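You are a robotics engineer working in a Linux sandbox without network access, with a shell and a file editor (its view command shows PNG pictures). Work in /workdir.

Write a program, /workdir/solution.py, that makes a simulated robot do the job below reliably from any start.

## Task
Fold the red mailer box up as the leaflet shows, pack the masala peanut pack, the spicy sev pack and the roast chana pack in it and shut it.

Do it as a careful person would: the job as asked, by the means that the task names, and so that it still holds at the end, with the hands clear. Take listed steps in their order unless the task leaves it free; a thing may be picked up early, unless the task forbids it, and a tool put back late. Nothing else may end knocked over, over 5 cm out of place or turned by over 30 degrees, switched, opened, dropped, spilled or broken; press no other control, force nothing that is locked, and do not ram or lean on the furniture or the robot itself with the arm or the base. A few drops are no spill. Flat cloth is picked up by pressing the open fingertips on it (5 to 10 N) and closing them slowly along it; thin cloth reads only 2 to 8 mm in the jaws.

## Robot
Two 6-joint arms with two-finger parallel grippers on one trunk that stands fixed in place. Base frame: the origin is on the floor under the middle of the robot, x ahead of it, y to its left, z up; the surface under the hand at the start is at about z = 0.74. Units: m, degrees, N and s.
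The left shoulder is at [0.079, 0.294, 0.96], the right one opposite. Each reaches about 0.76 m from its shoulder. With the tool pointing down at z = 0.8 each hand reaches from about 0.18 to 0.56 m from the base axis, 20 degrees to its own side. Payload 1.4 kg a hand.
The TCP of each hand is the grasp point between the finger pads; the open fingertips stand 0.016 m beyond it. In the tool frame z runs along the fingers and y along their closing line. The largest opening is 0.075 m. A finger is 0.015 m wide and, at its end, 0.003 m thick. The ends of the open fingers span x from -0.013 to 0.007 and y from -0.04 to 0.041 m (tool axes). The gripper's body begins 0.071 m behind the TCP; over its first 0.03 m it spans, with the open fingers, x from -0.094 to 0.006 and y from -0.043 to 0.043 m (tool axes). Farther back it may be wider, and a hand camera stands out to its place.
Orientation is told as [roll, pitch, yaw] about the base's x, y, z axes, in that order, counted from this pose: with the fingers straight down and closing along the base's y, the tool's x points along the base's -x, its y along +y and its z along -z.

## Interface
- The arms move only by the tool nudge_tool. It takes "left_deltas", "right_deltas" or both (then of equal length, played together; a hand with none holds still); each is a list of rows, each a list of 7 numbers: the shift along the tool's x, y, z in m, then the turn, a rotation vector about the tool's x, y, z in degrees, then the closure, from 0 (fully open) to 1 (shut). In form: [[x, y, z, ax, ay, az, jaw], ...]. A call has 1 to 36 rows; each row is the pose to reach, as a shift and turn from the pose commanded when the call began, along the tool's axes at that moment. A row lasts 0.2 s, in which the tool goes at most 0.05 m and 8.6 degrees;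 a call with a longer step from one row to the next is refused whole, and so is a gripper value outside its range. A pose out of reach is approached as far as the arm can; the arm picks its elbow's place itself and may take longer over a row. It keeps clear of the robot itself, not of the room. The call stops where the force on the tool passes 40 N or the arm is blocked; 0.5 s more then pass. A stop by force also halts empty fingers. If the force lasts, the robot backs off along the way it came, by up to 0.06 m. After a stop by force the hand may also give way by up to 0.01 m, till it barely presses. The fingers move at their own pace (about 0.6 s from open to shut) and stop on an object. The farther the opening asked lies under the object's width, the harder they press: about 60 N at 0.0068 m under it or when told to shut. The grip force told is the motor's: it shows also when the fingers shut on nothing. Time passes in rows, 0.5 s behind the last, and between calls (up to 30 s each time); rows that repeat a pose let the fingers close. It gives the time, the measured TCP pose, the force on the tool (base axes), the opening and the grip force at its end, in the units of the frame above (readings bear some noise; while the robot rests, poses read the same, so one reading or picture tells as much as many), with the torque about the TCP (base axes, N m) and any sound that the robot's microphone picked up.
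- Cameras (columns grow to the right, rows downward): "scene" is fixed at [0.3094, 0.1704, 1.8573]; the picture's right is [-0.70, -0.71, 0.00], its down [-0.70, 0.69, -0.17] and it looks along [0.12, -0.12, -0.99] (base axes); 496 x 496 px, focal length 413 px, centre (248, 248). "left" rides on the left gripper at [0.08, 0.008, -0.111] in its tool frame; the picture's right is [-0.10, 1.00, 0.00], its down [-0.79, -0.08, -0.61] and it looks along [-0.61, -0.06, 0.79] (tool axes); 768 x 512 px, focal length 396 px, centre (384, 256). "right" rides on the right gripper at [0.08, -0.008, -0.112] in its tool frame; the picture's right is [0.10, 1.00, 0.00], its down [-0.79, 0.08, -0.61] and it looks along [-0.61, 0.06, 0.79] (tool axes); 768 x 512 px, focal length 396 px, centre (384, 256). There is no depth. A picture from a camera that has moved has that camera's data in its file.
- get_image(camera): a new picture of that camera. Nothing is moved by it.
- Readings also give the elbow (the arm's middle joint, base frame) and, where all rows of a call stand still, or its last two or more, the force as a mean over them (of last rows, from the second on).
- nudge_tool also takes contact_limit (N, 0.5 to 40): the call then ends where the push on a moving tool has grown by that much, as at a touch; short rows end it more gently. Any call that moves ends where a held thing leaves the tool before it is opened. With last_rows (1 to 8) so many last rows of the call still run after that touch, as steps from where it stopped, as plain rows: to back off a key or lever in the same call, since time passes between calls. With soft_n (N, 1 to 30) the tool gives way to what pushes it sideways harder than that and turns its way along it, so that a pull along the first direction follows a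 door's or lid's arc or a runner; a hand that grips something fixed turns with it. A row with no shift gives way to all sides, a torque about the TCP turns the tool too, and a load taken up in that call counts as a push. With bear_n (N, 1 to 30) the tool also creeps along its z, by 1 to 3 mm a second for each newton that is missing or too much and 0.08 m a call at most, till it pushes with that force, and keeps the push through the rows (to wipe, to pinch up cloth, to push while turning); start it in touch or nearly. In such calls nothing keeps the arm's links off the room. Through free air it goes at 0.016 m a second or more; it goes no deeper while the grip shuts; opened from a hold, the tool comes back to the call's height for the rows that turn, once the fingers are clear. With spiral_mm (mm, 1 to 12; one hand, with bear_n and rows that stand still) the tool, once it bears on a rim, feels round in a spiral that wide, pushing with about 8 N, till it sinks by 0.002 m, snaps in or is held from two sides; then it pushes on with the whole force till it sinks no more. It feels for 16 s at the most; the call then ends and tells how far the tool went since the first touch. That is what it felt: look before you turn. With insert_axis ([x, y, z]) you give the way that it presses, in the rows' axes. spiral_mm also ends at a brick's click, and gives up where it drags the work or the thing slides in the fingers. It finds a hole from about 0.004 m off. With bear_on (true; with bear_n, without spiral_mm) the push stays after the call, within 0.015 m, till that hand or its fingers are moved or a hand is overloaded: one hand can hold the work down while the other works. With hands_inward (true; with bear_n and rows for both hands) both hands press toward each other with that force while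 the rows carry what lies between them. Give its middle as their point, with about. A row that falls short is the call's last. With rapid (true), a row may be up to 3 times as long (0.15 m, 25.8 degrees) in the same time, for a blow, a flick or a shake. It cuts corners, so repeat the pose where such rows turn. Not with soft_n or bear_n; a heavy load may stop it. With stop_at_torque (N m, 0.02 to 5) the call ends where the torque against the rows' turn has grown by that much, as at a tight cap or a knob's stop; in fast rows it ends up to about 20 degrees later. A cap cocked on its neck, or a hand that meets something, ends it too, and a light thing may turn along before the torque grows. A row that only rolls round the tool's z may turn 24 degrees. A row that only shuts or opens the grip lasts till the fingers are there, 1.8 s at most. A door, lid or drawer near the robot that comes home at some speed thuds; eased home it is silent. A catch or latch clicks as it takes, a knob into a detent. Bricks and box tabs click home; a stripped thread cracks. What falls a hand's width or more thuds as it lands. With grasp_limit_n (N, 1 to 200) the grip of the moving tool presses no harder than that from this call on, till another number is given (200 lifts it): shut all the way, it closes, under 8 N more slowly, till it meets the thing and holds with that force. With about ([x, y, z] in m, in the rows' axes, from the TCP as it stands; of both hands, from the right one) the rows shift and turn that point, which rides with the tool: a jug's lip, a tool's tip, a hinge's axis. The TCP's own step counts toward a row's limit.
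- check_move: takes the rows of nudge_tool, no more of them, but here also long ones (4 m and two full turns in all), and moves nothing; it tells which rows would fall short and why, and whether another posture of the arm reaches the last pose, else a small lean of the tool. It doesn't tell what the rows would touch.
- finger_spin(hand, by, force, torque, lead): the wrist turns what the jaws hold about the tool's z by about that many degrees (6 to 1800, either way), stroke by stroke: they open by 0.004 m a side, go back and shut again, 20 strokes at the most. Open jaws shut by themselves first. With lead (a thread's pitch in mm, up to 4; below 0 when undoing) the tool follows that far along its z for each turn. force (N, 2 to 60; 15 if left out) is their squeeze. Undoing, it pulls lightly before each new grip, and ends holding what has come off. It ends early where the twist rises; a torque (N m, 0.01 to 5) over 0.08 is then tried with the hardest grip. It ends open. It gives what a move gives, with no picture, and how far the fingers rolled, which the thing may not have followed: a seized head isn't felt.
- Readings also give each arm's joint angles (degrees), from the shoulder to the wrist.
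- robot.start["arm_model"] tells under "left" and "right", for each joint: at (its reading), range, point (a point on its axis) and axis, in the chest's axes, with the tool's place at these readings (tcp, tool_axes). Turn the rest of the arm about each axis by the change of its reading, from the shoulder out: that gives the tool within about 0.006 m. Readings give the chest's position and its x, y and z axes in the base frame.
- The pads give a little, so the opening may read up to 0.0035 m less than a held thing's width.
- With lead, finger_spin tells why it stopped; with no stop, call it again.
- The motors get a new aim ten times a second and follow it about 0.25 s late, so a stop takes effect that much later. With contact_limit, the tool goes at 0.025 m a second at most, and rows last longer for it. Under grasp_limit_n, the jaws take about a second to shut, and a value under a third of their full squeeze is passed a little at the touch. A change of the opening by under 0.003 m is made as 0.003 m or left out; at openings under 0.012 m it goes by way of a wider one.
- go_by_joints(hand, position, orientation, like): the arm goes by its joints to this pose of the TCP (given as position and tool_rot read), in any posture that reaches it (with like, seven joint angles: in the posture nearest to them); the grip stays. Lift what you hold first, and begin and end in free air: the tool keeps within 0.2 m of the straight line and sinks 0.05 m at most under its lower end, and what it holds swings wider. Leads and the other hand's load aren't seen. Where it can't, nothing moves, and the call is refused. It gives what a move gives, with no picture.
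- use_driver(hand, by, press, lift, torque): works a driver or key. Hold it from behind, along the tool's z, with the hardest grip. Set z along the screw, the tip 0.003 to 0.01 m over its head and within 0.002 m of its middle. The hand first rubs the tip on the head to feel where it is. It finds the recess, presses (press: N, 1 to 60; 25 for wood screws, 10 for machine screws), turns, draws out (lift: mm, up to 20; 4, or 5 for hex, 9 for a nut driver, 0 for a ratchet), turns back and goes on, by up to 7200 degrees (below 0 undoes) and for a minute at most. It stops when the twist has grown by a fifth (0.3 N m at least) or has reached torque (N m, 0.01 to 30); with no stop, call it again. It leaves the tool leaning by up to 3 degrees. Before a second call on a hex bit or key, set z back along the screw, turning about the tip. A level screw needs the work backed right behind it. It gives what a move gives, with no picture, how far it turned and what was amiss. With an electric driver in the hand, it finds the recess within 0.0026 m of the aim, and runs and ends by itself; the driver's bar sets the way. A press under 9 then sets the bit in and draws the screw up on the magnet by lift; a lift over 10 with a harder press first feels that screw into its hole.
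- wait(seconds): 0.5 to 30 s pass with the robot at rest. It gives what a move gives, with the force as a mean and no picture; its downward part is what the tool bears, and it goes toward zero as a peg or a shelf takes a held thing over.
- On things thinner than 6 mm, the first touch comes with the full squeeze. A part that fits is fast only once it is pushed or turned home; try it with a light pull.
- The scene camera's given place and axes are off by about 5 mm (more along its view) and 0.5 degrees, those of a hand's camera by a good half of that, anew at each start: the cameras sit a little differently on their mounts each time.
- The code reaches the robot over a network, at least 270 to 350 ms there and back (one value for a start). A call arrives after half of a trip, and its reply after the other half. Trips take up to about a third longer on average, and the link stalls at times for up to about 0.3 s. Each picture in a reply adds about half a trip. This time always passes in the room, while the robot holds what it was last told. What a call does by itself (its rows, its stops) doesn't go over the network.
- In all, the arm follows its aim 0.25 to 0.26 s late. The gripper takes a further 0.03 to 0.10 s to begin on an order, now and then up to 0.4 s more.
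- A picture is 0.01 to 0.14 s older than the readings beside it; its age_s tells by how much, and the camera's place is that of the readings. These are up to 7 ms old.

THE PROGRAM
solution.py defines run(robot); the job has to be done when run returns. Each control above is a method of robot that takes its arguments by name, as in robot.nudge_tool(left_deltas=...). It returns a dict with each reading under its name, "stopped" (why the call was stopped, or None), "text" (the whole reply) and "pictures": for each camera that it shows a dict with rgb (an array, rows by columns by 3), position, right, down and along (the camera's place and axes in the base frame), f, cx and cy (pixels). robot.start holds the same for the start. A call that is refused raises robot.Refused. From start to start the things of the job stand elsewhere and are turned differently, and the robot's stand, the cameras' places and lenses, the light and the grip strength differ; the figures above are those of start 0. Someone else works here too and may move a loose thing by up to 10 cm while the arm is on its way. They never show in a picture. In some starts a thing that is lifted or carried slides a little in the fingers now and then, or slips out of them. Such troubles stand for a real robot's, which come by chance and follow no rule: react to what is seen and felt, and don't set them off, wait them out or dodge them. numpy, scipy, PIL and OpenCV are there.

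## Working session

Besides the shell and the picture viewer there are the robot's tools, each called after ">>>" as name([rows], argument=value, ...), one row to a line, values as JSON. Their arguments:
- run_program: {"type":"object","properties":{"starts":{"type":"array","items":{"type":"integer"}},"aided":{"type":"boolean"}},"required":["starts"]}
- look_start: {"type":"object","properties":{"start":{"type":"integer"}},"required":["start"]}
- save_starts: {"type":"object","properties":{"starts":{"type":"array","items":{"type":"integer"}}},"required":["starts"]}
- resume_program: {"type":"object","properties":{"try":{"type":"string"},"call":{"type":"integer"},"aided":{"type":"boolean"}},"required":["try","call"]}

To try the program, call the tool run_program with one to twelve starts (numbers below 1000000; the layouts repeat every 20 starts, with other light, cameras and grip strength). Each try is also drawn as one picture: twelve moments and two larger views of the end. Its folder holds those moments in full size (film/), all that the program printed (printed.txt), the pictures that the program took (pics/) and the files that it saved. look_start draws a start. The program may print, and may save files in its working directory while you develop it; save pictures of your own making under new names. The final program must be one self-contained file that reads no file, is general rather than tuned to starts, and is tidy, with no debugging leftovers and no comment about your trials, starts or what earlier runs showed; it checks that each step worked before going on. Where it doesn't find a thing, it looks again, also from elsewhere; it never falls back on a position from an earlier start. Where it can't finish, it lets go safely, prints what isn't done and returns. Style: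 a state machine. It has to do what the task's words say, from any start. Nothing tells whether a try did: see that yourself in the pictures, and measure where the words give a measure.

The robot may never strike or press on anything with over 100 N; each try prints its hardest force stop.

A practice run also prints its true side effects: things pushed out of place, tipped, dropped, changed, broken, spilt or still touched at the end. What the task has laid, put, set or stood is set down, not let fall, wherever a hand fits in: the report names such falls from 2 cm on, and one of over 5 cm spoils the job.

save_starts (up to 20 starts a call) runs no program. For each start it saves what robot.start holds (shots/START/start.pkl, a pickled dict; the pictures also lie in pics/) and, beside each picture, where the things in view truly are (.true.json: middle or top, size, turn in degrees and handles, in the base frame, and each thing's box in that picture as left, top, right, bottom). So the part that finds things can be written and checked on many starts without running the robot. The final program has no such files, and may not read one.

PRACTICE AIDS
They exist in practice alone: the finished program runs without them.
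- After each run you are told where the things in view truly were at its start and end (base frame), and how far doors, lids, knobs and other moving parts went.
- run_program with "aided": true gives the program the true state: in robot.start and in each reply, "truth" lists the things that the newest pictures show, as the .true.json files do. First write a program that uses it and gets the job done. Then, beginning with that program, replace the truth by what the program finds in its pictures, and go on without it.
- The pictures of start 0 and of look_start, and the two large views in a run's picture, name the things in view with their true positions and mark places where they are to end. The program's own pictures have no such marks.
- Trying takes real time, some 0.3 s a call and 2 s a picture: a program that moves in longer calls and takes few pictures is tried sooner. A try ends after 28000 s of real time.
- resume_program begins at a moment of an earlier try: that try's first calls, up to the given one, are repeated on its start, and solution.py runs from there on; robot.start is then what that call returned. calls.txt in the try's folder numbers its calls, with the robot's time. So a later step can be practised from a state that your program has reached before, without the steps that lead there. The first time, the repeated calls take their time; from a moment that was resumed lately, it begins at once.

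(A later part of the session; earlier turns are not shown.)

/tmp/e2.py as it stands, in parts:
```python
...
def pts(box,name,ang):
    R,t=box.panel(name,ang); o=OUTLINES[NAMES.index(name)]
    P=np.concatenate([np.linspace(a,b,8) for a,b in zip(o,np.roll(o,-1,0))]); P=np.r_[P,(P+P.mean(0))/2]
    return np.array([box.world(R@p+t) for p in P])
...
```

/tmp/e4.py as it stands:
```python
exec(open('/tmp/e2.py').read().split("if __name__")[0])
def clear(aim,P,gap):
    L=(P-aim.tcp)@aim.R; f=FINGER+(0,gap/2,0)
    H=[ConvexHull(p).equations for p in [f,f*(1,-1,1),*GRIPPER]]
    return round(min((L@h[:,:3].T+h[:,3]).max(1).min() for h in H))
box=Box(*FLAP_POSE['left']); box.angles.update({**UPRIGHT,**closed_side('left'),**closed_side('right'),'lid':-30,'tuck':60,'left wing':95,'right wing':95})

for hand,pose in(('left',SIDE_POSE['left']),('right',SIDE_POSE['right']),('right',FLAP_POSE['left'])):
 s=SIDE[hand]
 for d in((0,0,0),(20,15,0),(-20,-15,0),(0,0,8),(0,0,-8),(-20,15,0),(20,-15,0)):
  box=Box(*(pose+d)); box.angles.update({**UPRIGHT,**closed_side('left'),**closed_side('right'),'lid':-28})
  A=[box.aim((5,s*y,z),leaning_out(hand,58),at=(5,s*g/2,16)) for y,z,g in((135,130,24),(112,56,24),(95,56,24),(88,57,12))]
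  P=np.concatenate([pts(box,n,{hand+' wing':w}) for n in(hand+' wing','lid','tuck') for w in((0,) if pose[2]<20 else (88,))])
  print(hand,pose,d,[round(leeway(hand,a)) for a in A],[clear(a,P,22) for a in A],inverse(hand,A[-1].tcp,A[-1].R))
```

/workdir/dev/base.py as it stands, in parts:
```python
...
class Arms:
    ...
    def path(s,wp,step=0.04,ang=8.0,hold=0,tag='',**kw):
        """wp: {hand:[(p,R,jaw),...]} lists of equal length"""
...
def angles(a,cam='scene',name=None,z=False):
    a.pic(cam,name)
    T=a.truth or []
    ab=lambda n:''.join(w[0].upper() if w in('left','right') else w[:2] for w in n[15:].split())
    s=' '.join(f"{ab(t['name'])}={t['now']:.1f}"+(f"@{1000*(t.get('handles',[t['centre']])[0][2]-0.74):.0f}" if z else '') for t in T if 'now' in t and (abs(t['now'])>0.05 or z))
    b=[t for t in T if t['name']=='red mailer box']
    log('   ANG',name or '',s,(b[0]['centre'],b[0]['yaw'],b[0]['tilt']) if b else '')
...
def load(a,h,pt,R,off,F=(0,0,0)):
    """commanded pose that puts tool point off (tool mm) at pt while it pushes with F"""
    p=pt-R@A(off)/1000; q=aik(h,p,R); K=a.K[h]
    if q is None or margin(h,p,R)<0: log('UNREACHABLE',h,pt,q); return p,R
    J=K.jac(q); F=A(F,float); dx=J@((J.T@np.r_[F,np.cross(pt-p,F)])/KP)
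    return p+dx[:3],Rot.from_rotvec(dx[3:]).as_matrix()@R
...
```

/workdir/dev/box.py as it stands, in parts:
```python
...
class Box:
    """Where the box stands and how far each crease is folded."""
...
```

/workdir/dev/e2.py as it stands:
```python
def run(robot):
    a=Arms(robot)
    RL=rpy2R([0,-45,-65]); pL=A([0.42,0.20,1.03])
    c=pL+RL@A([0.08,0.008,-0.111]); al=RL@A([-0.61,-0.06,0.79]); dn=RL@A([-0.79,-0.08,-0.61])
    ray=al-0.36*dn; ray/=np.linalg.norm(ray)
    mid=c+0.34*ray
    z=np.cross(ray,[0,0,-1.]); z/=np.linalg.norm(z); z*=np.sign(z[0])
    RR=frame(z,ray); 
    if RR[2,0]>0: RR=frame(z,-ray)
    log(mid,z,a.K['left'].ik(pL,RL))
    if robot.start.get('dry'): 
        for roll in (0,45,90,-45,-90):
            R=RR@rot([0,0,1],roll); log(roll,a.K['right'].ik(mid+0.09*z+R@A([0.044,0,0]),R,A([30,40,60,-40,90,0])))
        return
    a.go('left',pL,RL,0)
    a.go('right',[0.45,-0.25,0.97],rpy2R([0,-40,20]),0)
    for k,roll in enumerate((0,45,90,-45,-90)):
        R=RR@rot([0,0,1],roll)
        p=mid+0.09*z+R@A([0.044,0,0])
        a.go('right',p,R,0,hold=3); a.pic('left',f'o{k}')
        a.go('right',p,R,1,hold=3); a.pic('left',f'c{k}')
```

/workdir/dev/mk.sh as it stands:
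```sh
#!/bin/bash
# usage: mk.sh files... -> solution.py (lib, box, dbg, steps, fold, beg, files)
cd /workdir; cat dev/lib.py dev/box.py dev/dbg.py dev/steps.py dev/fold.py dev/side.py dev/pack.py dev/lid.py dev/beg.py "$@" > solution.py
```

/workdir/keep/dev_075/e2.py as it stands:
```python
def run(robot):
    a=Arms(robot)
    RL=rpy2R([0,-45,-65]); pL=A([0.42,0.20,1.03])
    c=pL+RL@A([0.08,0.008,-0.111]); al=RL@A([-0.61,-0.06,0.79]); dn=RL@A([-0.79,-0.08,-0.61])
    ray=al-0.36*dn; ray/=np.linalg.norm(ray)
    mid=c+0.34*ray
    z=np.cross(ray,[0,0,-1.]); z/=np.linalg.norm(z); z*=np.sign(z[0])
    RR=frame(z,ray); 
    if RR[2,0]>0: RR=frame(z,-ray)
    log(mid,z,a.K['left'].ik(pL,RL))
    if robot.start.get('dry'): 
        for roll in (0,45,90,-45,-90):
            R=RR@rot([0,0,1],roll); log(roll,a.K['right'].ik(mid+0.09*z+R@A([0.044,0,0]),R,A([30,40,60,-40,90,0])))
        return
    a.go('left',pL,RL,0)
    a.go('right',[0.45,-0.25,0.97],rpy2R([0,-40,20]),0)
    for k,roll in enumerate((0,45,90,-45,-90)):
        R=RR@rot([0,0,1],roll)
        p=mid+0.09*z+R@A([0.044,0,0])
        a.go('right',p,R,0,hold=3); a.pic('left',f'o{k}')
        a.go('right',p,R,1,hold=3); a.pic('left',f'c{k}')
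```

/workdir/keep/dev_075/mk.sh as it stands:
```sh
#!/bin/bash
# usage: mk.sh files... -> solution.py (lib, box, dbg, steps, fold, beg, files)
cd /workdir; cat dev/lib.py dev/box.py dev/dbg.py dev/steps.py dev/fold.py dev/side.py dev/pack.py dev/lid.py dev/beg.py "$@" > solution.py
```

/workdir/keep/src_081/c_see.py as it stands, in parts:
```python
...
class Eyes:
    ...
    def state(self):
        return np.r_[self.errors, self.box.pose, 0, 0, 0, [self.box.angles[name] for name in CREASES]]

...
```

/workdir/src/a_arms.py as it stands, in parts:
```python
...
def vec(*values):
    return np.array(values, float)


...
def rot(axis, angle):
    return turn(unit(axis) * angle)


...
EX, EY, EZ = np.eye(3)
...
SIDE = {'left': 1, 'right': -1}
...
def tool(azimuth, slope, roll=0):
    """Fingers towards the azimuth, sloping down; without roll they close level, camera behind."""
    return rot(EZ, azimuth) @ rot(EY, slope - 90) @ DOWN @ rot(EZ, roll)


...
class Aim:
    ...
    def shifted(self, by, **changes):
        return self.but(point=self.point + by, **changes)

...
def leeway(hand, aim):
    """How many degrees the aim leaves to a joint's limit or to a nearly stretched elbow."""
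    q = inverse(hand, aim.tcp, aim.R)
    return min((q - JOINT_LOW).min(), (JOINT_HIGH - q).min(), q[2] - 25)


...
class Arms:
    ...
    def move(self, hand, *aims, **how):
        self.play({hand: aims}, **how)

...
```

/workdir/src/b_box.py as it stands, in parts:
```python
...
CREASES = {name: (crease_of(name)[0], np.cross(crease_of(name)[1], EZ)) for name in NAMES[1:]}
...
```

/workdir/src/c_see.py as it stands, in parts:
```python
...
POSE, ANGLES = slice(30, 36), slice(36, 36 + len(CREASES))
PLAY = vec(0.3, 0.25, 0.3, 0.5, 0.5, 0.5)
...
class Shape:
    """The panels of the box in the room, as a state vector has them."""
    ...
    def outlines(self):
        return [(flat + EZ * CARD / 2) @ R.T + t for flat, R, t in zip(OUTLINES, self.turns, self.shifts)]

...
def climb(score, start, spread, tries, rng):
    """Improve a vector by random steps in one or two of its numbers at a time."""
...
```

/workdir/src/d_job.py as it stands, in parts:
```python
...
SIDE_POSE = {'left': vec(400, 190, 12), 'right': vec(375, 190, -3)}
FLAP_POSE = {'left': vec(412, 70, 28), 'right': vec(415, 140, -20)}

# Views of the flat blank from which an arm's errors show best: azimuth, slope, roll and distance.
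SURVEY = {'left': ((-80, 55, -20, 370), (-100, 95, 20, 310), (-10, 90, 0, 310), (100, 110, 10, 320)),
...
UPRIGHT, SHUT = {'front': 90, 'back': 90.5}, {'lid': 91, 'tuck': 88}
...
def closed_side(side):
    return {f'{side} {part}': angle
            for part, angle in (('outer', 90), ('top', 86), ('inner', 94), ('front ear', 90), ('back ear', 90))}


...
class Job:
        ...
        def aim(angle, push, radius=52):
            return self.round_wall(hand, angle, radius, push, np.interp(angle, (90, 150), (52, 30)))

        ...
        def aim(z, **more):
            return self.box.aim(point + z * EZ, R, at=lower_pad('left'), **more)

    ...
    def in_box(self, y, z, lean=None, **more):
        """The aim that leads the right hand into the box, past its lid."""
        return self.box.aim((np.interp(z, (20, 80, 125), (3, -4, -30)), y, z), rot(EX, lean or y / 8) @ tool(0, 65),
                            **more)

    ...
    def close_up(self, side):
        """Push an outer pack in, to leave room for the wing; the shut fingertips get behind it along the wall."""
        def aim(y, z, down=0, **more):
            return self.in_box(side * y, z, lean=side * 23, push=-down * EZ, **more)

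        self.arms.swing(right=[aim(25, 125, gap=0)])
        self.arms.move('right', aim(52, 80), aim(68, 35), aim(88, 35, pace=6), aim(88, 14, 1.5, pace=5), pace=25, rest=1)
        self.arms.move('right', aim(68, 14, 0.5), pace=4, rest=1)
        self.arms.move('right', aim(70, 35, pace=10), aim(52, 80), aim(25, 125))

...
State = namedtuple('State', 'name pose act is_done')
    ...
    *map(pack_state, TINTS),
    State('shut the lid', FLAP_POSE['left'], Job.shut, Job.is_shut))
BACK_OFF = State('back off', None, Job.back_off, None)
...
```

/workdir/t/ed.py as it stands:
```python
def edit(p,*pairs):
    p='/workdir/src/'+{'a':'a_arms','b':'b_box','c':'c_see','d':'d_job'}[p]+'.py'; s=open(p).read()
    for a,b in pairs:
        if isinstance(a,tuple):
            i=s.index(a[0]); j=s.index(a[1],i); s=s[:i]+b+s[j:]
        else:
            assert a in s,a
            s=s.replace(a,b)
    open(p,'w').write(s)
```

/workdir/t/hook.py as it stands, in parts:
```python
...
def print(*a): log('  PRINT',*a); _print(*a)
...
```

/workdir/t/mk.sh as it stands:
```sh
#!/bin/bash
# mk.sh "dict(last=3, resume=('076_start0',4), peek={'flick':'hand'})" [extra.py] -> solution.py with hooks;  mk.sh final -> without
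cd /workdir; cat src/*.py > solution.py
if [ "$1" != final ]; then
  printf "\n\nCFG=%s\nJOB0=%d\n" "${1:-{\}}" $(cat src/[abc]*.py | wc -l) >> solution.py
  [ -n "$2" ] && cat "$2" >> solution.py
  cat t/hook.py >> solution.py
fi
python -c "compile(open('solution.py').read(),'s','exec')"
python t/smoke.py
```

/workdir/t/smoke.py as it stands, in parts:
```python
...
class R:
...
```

```bash
cd /workdir; sed -n 226,288p src/d_job.py; python - <<'E'
import pickle,numpy as np,glob
np.set_printoptions(precision=0,suppress=True,linewidth=200)
for r in sorted(glob.glob('runs/11[6-9]_*')):
  try: D=pickle.load(open(f'{r}/data.pkl','rb')); S=pickle.load(open(f'{r}/state15.pkl','rb'))
  except Exception: continue
  F=[l for l in D['lags'] if 'lead_tuck_in' in l['tag'] and l['hand']=='left' and ('follow' in l['tag'] or l['free'] and 'hover' not in l['tag'])]
  if F: print(r[5:],S['box']['pose'],'lid %.0f'%S['box']['angles']['lid'],'min q3 swing %.0f'%F[0]['path'][-8:,2].min(),'follow %.0f'%F[1]['q'][2],'max q4 %.0f'%F[0]['path'][:,3].max(),'min q5 %.0f'%min(l['q'][4] for l in F))
E
```

```text
        self.eyes.look('scene', 'left', slip=20)

    def place_blank(self):
        """Turn the blank in strokes, clear of the tray, till its lid points to the left."""
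        for _ in range(6):
            if self.is_at(WALL_POSE, 14):
                return
            now, left = self.box.pose[2], WALL_POSE[2] - self.box.pose[2]
            then = now + np.clip(left + np.clip(left, -5, 5), -55, 55)
            poses = [vec(*TURNING_PLACE, now + 1), vec(*TURNING_PLACE, min(then, 80))] if now < 70 else []
            self.shove(poses + [vec(*WALL_POSE[:2], then)] * int(then > 80))

    def carry(self, hand, goal):
        """Slide the box to a pose by the wall that the hand pinches."""
        box, held = self.box, self.arms.aim[hand]
        grip, R = box.local(held.point), box.R.T @ held.R
        self.arms.move(hand, *[Box(*pose).aim(grip, R) for pose in np.linspace(box.pose, goal, 7)[1:]],
                       pace=25, bend=6)
        box.place(*goal)
        self.eyes.look('scene', OTHER[hand], slip=10, tilt=1)

    def carry_by_front(self, pose):
        arms, box, R, grip = self.arms, self.box, rot(EY, -11) @ tool(-90, 84), vec(-64, 25, 38)
        over = [box.aim((130, 0, 270), tool(-90, 60))] * int(box.pose[2] > 45)
        self.hover('left', *over, box.aim(grip + (10, 0, 190), tool(-90, 66)), box.aim(grip + (-8, 0, 120), R, gap=60))
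        arms.move('left', box.aim(grip + (-8, 0, 45), R), box.aim(grip, R), pace=20)
        self.pinch('left', 25)
        self.eyes.expect({'front': 78}, 6)
        self.carry('left', pose)
        arms.jaws('left', 38)
        arms.move('left', box.aim(grip + (-15, 0, 90), R), box.aim(grip + (-10, 60, 170), R))
        if pose[2] > 45:
            arms.swing(left=[box.aim((130, 0, 270), tool(-90, 60))])

    def at_side(self, hand, z, **more):
        """The aim that has a finger on either side of the hand's side wall."""
        return self.box.aim((8, SIDE[hand] * 89.7, z), tool(0, 65), **more)

    def straddle(self, hand, z):
        aside = self.box.R @ vec(-30, SIDE[hand] * 20, 0)
        self.hover(hand, self.at_side(hand, 170, gap=38).shifted(aside), self.at_side(hand, 95, gap=38))
        self.arms.move(hand, self.at_side(hand, 60), self.at_side(hand, z), pace=20)

    def carry_by_side(self, pose):
        self.straddle('left', 27)
        self.pinch('left', 40)
        self.carry('left', pose)

    def bring_box(self, pose):
        """See to it that the box stands at a pose, by the means that its shape allows."""
        if pose is None or self.is_at(pose, 28) or self.is_tuck_in():
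            return
        if self.is_closed('left'):
            self.carry_by_side(pose)
            self.let_go('left')
        elif self.is_folded(front=55):
            self.carry_by_front(pose)
        else:
            self.place_blank()
        self.inspect()
        require(self.is_at(pose, 40), 'the box does not go where it is needed')

    # ---- front and back wall
116_start48 [416.  69.  24.] lid -36 min q3 swing 49 follow 57 max q4 76 min q5 21
116_start54 [418.  72.  26.] lid -38 min q3 swing 57 follow 65 max q4 65 min q5 22
116_start56 [398.  52.  25.] lid -41 min q3 swing 69 follow 76 max q4 51 min q5 23
116_start58 [412.  67.  26.] lid -35 min q3 swing 55 follow 64 max q4 73 min q5 21
116_start59 [397.  52.  25.] lid -39 min q3 swing 69 follow 75 max q4 57 min q5 24
116_start60 [412.  66.  26.] lid -38 min q3 swing 61 follow 68 max q4 63 min q5 22
116_start62 [414.  64.  26.] lid -41 min q3 swing 59 follow 66 max q4 63 min q5 23
116_start63 [411.  68.  25.] lid -35 min q3 swing 55 follow 63 max q4 72 min q5 22
117_start61 [413.  67.  26.] lid -38 min q3 swing 54 follow 62 max q4 72 min q5 21
117_start64 [416.  71.  25.] lid -35 min q3 swing 52 follow 60 max q4 72 min q5 22
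117_start65 [416.  62.  26.] lid -38 min q3 swing 61 follow 69 max q4 63 min q5 20
117_start66 [417.  71.  26.] lid -39 min q3 swing 59 follow 66 max q4 66 min q5 22
117_start67 [410.  67.  27.] lid -43 min q3 swing 63 follow 69 max q4 61 min q5 23
117_start68 [416.  71.  26.] lid -35 min q3 swing 57 follow 66 max q4 69 min q5 22
117_start69 [421.  71.  25.] lid -34 min q3 swing 49 follow 57 max q4 77 min q5 19
117_start70 [407.  65.  25.] lid -40 min q3 swing 63 follow 70 max q4 61 min q5 20
117_start71 [410.  62.  26.] lid -39 min q3 swing 60 follow 67 max q4 62 min q5 22
118_start44 [418.  76.  28.] lid -37 min q3 swing 59 follow 66 max q4 65 min q5 23
118_start64 [408.  66.  26.] lid -39 min q3 swing 62 follow 69 max q4 62 min q5 23
118_start67 [409.  67.  26.] lid -40 min q3 swing 60 follow 67 max q4 64 min q5 22
118_start70 [405.  67.  25.] lid -42 min q3 swing 60 follow 68 max q4 64 min q5 20
118_start72 [408.  79.  26.] lid -39 min q3 swing 58 follow 66 max q4 74 min q5 20
118_start73 [402.  73.  26.] lid -43 min q3 swing 62 follow 69 max q4 67 min q5 22
118_start74 [418.  78.  26.] lid -38 min q3 swing 52 follow 60 max q4 69 min q5 21
118_start75 [419.  65.  25.] lid -38 min q3 swing 55 follow 63 max q4 67 min q5 19
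119_start44 [420.  75.  29.] lid -37 min q3 swing 60 follow 67 max q4 64 min q5 23
119_start64 [404.  62.  25.] lid -38 min q3 swing 62 follow 69 max q4 64 min q5 23
119_start76 [433.  68.  22.] lid -27 min q3 swing 20 follow 38 max q4 88 min q5 22
119_start77 [415.  70.  23.] lid -38 min q3 swing 52 follow 59 max q4 74 min q5 20
119_start78 [414.  71.  24.] lid -38 min q3 swing 54 follow 62 max q4 73 min q5 20
119_start79 [400.  66.  23.] lid -39 min q3 swing 64 follow 71 max q4 66 min q5 23
```

```bash
cd /workdir; ls t; grep -l "looks" t/*.py | xargs head -3 | cut -c1-200 | head -40
```

```text
ang.py
bench.py
bk.py
dry.py
dryall.sh
ed.py
fk.sh
g1.py
g2.py
h.py
hook.py
hs.py
lg.sh
lk.py
mk.sh
mont.py
p0.py
p1.py
pk.sh
refit.py
s1.py
seat.py
set9.txt
sh.py
sh2.py
smoke.py
stray.py
sum.py
tr.py
wing.py
zoom.py
==> t/ang.py <==
exec(open('/workdir/t/lk.py').read().split("if __name__")[0])
run,L,off=looks_of(sys.argv[1])
for n in map(int,sys.argv[2:]):

==> t/bench.py <==
"""bench.py RUN.. : refit stored looks with the present source; errors relative to each run's common error"""
exec(open('/workdir/t/lk.py').read().split("if __name__")[0])
import multiprocessing as mp

==> t/hook.py <==


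# ================================================================= development hooks (not in the final file)

==> t/lk.py <==
"""lk.py RUN N..: overlays of the looks that end at these call numbers"""
exec(open('/workdir/t/h.py').read())
def load_view(run,n,cam,reading,off=0):

==> t/refit.py <==
"""refit.py RUN [n..]: best_fit on the stored priors; prints what changes"""
exec(open('/workdir/t/lk.py').read().split("if __name__")[0])
import multiprocessing as mp

==> t/stray.py <==
exec(open('/workdir/t/lk.py').read().split("if __name__")[0])
import multiprocessing as mp
def one(job):

==> t/wing.py <==
exec(open('/workdir/t/lk.py').read().split("if __name__")[0])
for d in sorted(glob.glob(f'/workdir/runs/{sys.argv[1]}*')):
    try: L=pickle.load(open(d+'/data.pkl','rb'))['looks']

==> t/zoom.py <==
"""zoom.py RUN N..: cropped overlays"""
exec(open('/workdir/t/lk.py').read().split("if __name__")[0])
def crop(v,state,play=0,label=''):
```

```bash
cd /workdir; cat t/refit.py; head -20 t/h.py; python - <<'E'
import sys; sys.path.insert(0,'t')
from ed import edit
edit('c',("DRIFT = np.diag(np.r_[np.zeros(18), PLAY, PLAY] ** 2) / 16\n",
"""DRIFT = np.diag(np.r_[np.zeros(18), PLAY, PLAY] ** 2) / 16
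BEND_LIMITS = np.array([{'lid': (-70, 93), 'tuck': (-15, 125)}.get(name, (-60, 125)) for name in CREASES]).T


def possible(state):
    \"\"\"The state with each crease kept to the angles at which it can rest.\"\"\"
    return np.r_[state[:ANGLES.start], np.clip(state[ANGLES], *BEND_LIMITS), state[ANGLES.stop:]]
"""),
("            outlines = Shape(state).outlines()\n            strain","            outlines = Shape(possible(state)).outlines()\n            strain"),
("            angles = np.clip(prior[k] + unsure[k] * np.linspace(-3, 3, 31), -60, 115)\n","            angles = prior[k] + unsure[k] * np.linspace(-3, 3, 31)\n"),
("        return climb(score, state, unsure, 300, self.rng)","        return possible(climb(score, state, unsure, 300, self.rng))"),
("            state = state + step\n","            state = possible(state + step)\n"))
E
```

```text
"""refit.py RUN [n..]: best_fit on the stored priors; prints what changes"""
exec(open('/workdir/t/lk.py').read().split("if __name__")[0])
import multiprocessing as mp
def one(job):
    run,ls,off=job; V=views_of(run,ls[0],off); r,a,b,E=still(0); E.covariance=ls[0]['cov']; log=[]; f0=E.fit
    def fit(*a): f=f0(*a); log.append((round(f.merit),round(f.match,2))); return f
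    E.fit=fit; t=time.process_time(); f=E.best_fit(V,[(l['prior'],l['spread']) for l in ls if len(l['views'])==len(V)][:3]); return f,log,time.process_time()-t
if __name__=='__main__':
    run,L,off=looks_of(sys.argv[1]); G={}
    for l in L:
        if not sys.argv[2:] or str(l['views'][-1][0]) in sys.argv[2:]: G.setdefault(l['views'][-1][0],[]).append(l)
    with mp.Pool(2) as p: R=p.map(one,[(run,ls,off) for ls in G.values()])
    for (n,ls),(f,log,t) in zip(G.items(),R):
        ang,b=ls[0]['truth']; bad=[f'{k}:{v:.0f}({ang[k]:.0f})' for k,v in zip(CREASES,f.state[ANGLES]) if k in ang and abs(v-ang[k])>(14 if 'ear' in k or 'top' in k or 'inner' in k else 5)]
        if bad or len(log)>len(ls) or sys.argv[2:]: print(n,ls[0]['tag'][:10],' '.join(f'{c}/{m:.2f}' for c,m in log),'' if b is None else f.state[POSE][:3]-b[:3],*bad)
"""offline harness for the final-form source"""
import sys,pickle,glob,json,os,time
for f in sorted(glob.glob('/workdir/src/*.py')): exec(compile(open(f).read(),f,'exec'))
np.set_printoptions(precision=1,suppress=True,linewidth=200)
TN={'front wall':'front','back wall':'back','lid':'lid','tuck flap':'tuck'}
for _s in HANDS:
    for _a,_b in(('front ear','front ear'),('back ear','back ear'),('outer wall','outer'),('wall top','top'),('inner wall','inner'),('lid wing','wing')): TN[f'{_s} {_a}']=f'{_s} {_b}'
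def truth_of(start):
    T={}
    for f in glob.glob(f'/workdir/shots/{start}/pics/*.true.json'):
        d=json.load(open(f))
        for t in (d if isinstance(d,list) else d.get('things',d)): T[t['name']]=t
    return T
class Still:
    class Refused(Exception): pass
    def __init__(s,start): s.start=start
    def get_image(s,camera): return s.start
def still(st):
    r=Still(pickle.load(open(f'/workdir/shots/{st}/start.pkl','rb'))); a=Arms(r); b=Box(0,0,0); return r,a,b,Eyes(r,a,b)
def overlay(view,state,play=0,label=''):
```

```bash
cd /workdir; sed -n '/== 15/,$p' runs/119_start79/log.txt | grep "^L" | sed 's/  */ /g; s/\[ /[/g' | cut -c1-190 | sed -n '3,5p'; N=$(sed -n '/== 15/,$p' runs/119_start79/log.txt | grep "^L" | sed -n '3,4p' | awk '{print $2}' | tr -d '#'); python t/refit.py 119_start79 $N; python t/refit.py 119_start76 494; for r in 44 64 77; do N=$(sed -n '/== 15/,$p' runs/119_start$r/log.txt | grep "^L" | sed -n '3,4p' | awk '{print $2}' | tr -d '#'); python t/refit.py 119_start$r $N; done
```

```text
L #475 shut:922 slr 0.70 0.71 0.68 0.69 [401 71 23] d[2.7 4.3 1.2] lid108(78) tuck-104(99) Rt86(81)
L #479 inspect:132 slr 0.77 [401 71 23] d[2.8 4.1 0.6] lid108(78) tuck-104(99) Rt86(81)
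L #482 confirm:135/hover:140 sr 0.54 0.54 0.69 [399 75 23] d[0.9 8. 0.8] lid108(78) tuck-104(99) Rt86(81)
475 shut:922 5561/0.70 6121/0.71 6146/0.71 5833/0.69 5310/0.58 5555/0.69 5347/0.60 [-0.5  1.9  1.1] back:97(90) lid:89(78) tuck:91(99)
479 inspect:13 2131/0.57 2520/0.57 [3.3 4.  1.1] lid:93(78) tuck:-15(99)
494 inspect:13 1211/0.43 3209/0.50 2473/0.42 4589/0.61 4440/0.61 4634/0.61 4693/0.65 [-12.1   8.3   1.5]
476 shut:922 5995/0.82 5872/0.77 5915/0.76 5814/0.83 5858/0.76 5999/0.78 [-10.1  -3.9  -0.5] tuck:93(99)
480 inspect:13 4955/0.79 [-10.3  -2.7  -0.7] tuck:93(99)
488 shut:922 7181/0.91 7078/0.85 6831/0.90 [-11.1  -6.4  -0.4]
492 inspect:13 5041/0.84 [-11.3  -6.2  -0.2]
540 shut:922 7062/0.86 7077/0.84 6876/0.82 6888/0.84 7172/0.88 [3.2 2.5 0.3] tuck:90(99)
544 inspect:13 5084/0.92 [ 3.3  3.1 -0. ] tuck:91(99)
```

```bash
cd /workdir; for d in runs/11[6-9]_*; do echo -n "${d:5} "; grep -E "^m .* shut:[0-9]+ l at" $d/log.txt | sed 's/  */ /g; s/\[ /[/g' | awk 'NR%4==2{print $7,$10}' | tr -d ']' | tr '\n' ';' | cut -c1-40; echo -n " | "; done; echo; sed -i 's/E.covariance=ls\[0\]\[.cov.\]; log/E.covariance=ls[0]["cov"]; E.fixed={k:v for k,v,s in zip(CREASES,ls[0]["prior"][ANGLES],ls[0]["spread"][6:]) if s==0.5}; log/' t/refit.py; python t/refit.py 119_start79 475
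```

```text
116_start44  | 116_start48 65 -3;
 | 116_start54 63 -5;
 | 116_start56 61 -7;
 | 116_start58 66 -2;
 | 116_start59 64 -4;
 | 116_start60 65 -3;
 | 116_start61  | 116_start62 64 -4;
 | 116_start63 65 -3;
 | 117_start44  | 117_start61 68 0;
 | 117_start64 79 11;81 12;80 12;66 -2;
 | 117_start65 64 -4;
 | 117_start66 64 -4;
 | 117_start67 100 31;64 -4;
 | 117_start68 66 -2;
 | 117_start69 64 -5;
 | 117_start70 62 -6;
 | 117_start71 63 -5;
 | 118_start44 82 14;
 | 118_start64 66 -3;
 | 118_start67 65 -3;
 | 118_start70 62 -6;
 | 118_start72 65 -4;
 | 118_start73 66 -3;
 | 118_start74 63 -5;
 | 118_start75 64 -5;
 | 119_start44 79 10;79 11;79 10;78 10;79 11;
 | 119_start64 80 12;80 12;80 11;79 11;79 11;
 | 119_start76  | 119_start77 80 11;78 10;78 10;78 9;77 9;
 | 119_start78 66 -3;
 | 119_start79 78 10;
 | 
475 shut:922 5561/0.70 5897/0.71 5824/0.69 5440/0.68 5816/0.69 [2.1 3.2 1. ]
```

```bash
cd /workdir; t/mk.sh final > /dev/null; cat > /tmp/e6.py <<'E'
exec(open('/tmp/e4.py').read().split("for hand,pose")[0])
for lid in(-27,-35,-42):
 for w in (88,96):
  box=Box(*FLAP_POSE['left']); box.angles.update({**UPRIGHT,**closed_side('left'),**closed_side('right'),'lid':lid,'tuck':67,'left wing':w,'right wing':w})
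  P=np.concatenate([pts(box,n,{}) for n in('left wing','lid','tuck','right wing')])
  A=[box.aim((8,89.7,z),tool(0,65)) for z in(170,95,60,27)]; A[0]=A[0].shifted(box.R@vec(-30,20,0))
  A+=[A[-1].shifted(70*EZ),A[-1].shifted(70*EZ+box.R@vec(-20,45,35))]
  B=[box.aim((np.interp(z,(20,80,125),(6,-2,-30)),y,z),rot(EX,23)@tool(0,65)) for y,z in((25,125),(52,80),(68,35),(85,35),(85,14))]
  C=[box.aim((np.interp(z,(20,80,125),(6,-2,-30)),y,z),rot(EX,y/8)@tool(0,65)) for y,z in((33,125),(33,80),(33,33),(33,7))]
  print(lid,w,[clear(a,P,38) for a in A],[clear(a,P,0) for a in B],[clear(a,P,47) for a in C])
E
python /tmp/e6.py; grep -l "carry_by_side.*bring_box\|carry:.*carry_by_side" runs/1*/log.txt >/dev/null; for d in runs/1[01]*; do sed -n '/^== 1[0-5] /,$p' $d/log.txt 2>/dev/null | grep -q "carry:.*carry_by_side" && echo -n "${d:5} "; done
```

```text
-27 88 [56, 3, -4, -14, 3, 32] [34, 11, 9, -3, -4] [35, 9, 11, 10]
-27 96 [57, 3, -4, -14, 3, 34] [34, 11, 3, -8, -9] [35, 8, 4, 5]
-35 88 [64, 14, 1, -13, 14, 39] [40, 18, 10, -1, -3] [48, 17, 11, 10]
-35 96 [64, 6, 1, -13, 6, 40] [43, 18, 5, -7, -8] [48, 12, 4, 6]
-42 88 [71, 14, 7, -10, 14, 47] [46, 28, 12, 1, -2] [61, 21, 11, 11]
-42 96 [71, 12, 6, -10, 13, 47] [48, 28, 6, -1, -7] [61, 17, 4, 6]
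103_start24 103_start25 109_start24 110_start24 117_start67 
```

```bash
cd /workdir; cat > /tmp/e6.py <<'E'
exec(open('/tmp/e4.py').read().split("for hand,pose")[0])
for lid in(-27,-35):
 for w in (88,96):
  box=Box(*FLAP_POSE['left']); box.angles.update({**UPRIGHT,**closed_side('left'),**closed_side('right'),'lid':lid,'tuck':67,'left wing':w,'right wing':w})
  P=np.concatenate([pts(box,n,{}) for n in('left wing','lid','tuck','right wing','front')])
  out=[]
  for x in(-12,-18):
    A=[box.aim((x,89.7,z),tool(0,65)) for z in(95,60,27)]
    out+=[[clear(a,P,38) for a in A]]
  for dx in(-8,-12):
    B=[box.aim((np.interp(z,(20,80,125),(6,-2,-30))+dx,y,z),rot(EX,23)@tool(0,65)) for y,z in((25,125),(52,80),(68,35),(85,35),(85,14))]
    out+=[[clear(a,P,0) for a in B]]
  print(lid,w,*out)
for pose in(FLAP_POSE['left'],(395,52,25),(425,80,30)):
  box=Box(*pose)
  print([round(leeway('right',box.aim((np.interp(z,(20,80,125),(6,-2,-30))-12,s*y,z),rot(EX,23*s)@tool(0,65)))) for s in(1,-1) for y,z in((25,125),(52,80),(68,35),(88,35),(88,14))],
   [round(leeway('left',box.aim((-18,89.7,z),tool(0,65)).shifted(box.R@vec(-30,20,0)*(z>150)))) for z in(170,95,27)])
E
python /tmp/e6.py
```

```text
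-27 88 [15, 4, -8] [21, 7, -3] [37, 12, 10, -2, -3] [37, 15, 11, 0, -2]
-27 96 [15, 4, -8] [21, 6, -3] [37, 12, 5, -7, -8] [37, 15, 6, -6, -8]
-35 88 [23, 12, -2] [28, 14, 2] [37, 22, 12, 0, -2] [37, 25, 13, 3, -1]
-35 96 [23, 8, -2] [28, 13, 2] [37, 22, 6, -2, -7] [37, 25, 7, 0, -6]
[65, 64, 63, 61, 61, 39, 48, 56, 59, 59] [36, 54, 49]
[68, 73, 72, 69, 69, 39, 49, 58, 59, 59] [36, 54, 48]
[62, 58, 57, 55, 55, 39, 46, 50, 53, 53] [36, 54, 50]
```

```bash
cd /workdir; cat > /tmp/e6.py <<'E'
exec(open('/tmp/e4.py').read().split("for hand,pose")[0])
for lean,slope,dx in((23,65,0),(27,65,-8),(23,55,-4),(26,55,-4),(26,50,0),(23,48,2)):
 out=[]
 for lid,w in((-39,94),(-27,96),(-35,96),(-35,90)):
  box=Box(*FLAP_POSE['left']); box.angles.update({**UPRIGHT,**closed_side('left'),**closed_side('right'),'lid':lid,'tuck':67,'left wing':w,'right wing':w})
  P=np.concatenate([pts(box,n,{}) for n in('left wing','lid','tuck','right wing')])
  B=[box.aim((np.interp(z,(20,80,125),(6,-2,-30))+dx,y,z),rot(EX,lean)@tool(0,slope)) for y,z in((68,35),(82,35),(82,14))]
  out+=[[clear(a,P,0) for a in B]]
 F=pts(box,'front',{}); W=pts(box,'left inner',{})
 print(lean,slope,dx,*out,'front',[clear(a,F,0) for a in B],'lee',min(round(leeway('right',box.aim((dx,s*y,z),rot(EX,lean*s)@tool(0,slope)))) for s in(1,-1) for y,z in((25,125),(52,80),(88,14))))
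E
python /tmp/e6.py
```

```text
23 65 0 [7, -2, -3] [3, -6, -6] [5, -4, -5] [9, 0, -2] front [23, 24, 17] lee 33
27 65 -8 [14, 5, 3] [10, 1, 0] [12, 2, 1] [16, 6, 5] front [14, 15, 9] lee 32
23 55 -4 [19, 16, 6] [10, 5, -2] [14, 13, 2] [17, 13, 4] front [10, 8, 0] lee 55
26 55 -4 [21, 17, 6] [14, 5, 3] [18, 13, 4] [21, 15, 8] front [8, 5, -4] lee 52
26 50 0 [28, 21, 12] [17, 11, 5] [23, 18, 8] [25, 21, 11] front [5, 4, -6] lee 51
23 48 2 [28, 20, 13] [15, 12, 4] [23, 16, 10] [25, 19, 10] front [5, 4, -6] lee 54
```

```bash
cd /workdir; python - <<'E'
import sys; sys.path.insert(0,'t')
from ed import edit
edit('d',("""            return self.in_box(side * y, z, lean=side * 23, push=-down * EZ, **more)
""","""            return self.in_box(side * y, z, lean=side * 27).shifted(-7 * self.box.R @ EX, push=-down * EZ, **more)
"""),
("""        self.arms.move('right', aim(52, 80), aim(68, 35), aim(88, 35, pace=6), aim(88, 14, 1.5, pace=5), pace=25, rest=1)
""","""        self.arms.move('right', aim(50, 80), aim(68, 35), aim(88, 35, pace=6), aim(88, 14, 1.5, pace=5),
                       pace=25, rest=1)
"""),
("aim(70, 35, pace=10), aim(52, 80), aim(25, 125))","aim(70, 35, pace=10), aim(50, 80), aim(25, 125))"),
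("(3, -4, -30)), y, z)","(6, -2, -30)), y, z)"),
('''        """The aim that has a finger on either side of the hand's side wall."""
        return self.box.aim((8, SIDE[hand] * 89.7, z), tool(0, 65), **more)
''','''        """The aim that has a finger on either side of the hand's side wall, clear of a folded wing."""
        x = -18 if self.box.angles[f'{hand} wing'] > 45 else 8
        return self.box.aim((x, SIDE[hand] * 89.7, z), tool(0, 65), **more)
'''),
("FLAP_POSE = {'left': vec(412, 70, 28), 'right': vec(415, 140, -20)}\n","FLAP_POSE = {'left': vec(412, 70, 28), 'right': vec(415, 140, -20)}\nSHUT_POSE = vec(401, 64, 27)\n"),
("State('shut the lid', FLAP_POSE['left'],","State('shut the lid', SHUT_POSE,"))
E
t/mk.sh "dict(packs=1,peek={'leave_box':'scene','close_up':'scene'})"
```

```text
smoke ok
```

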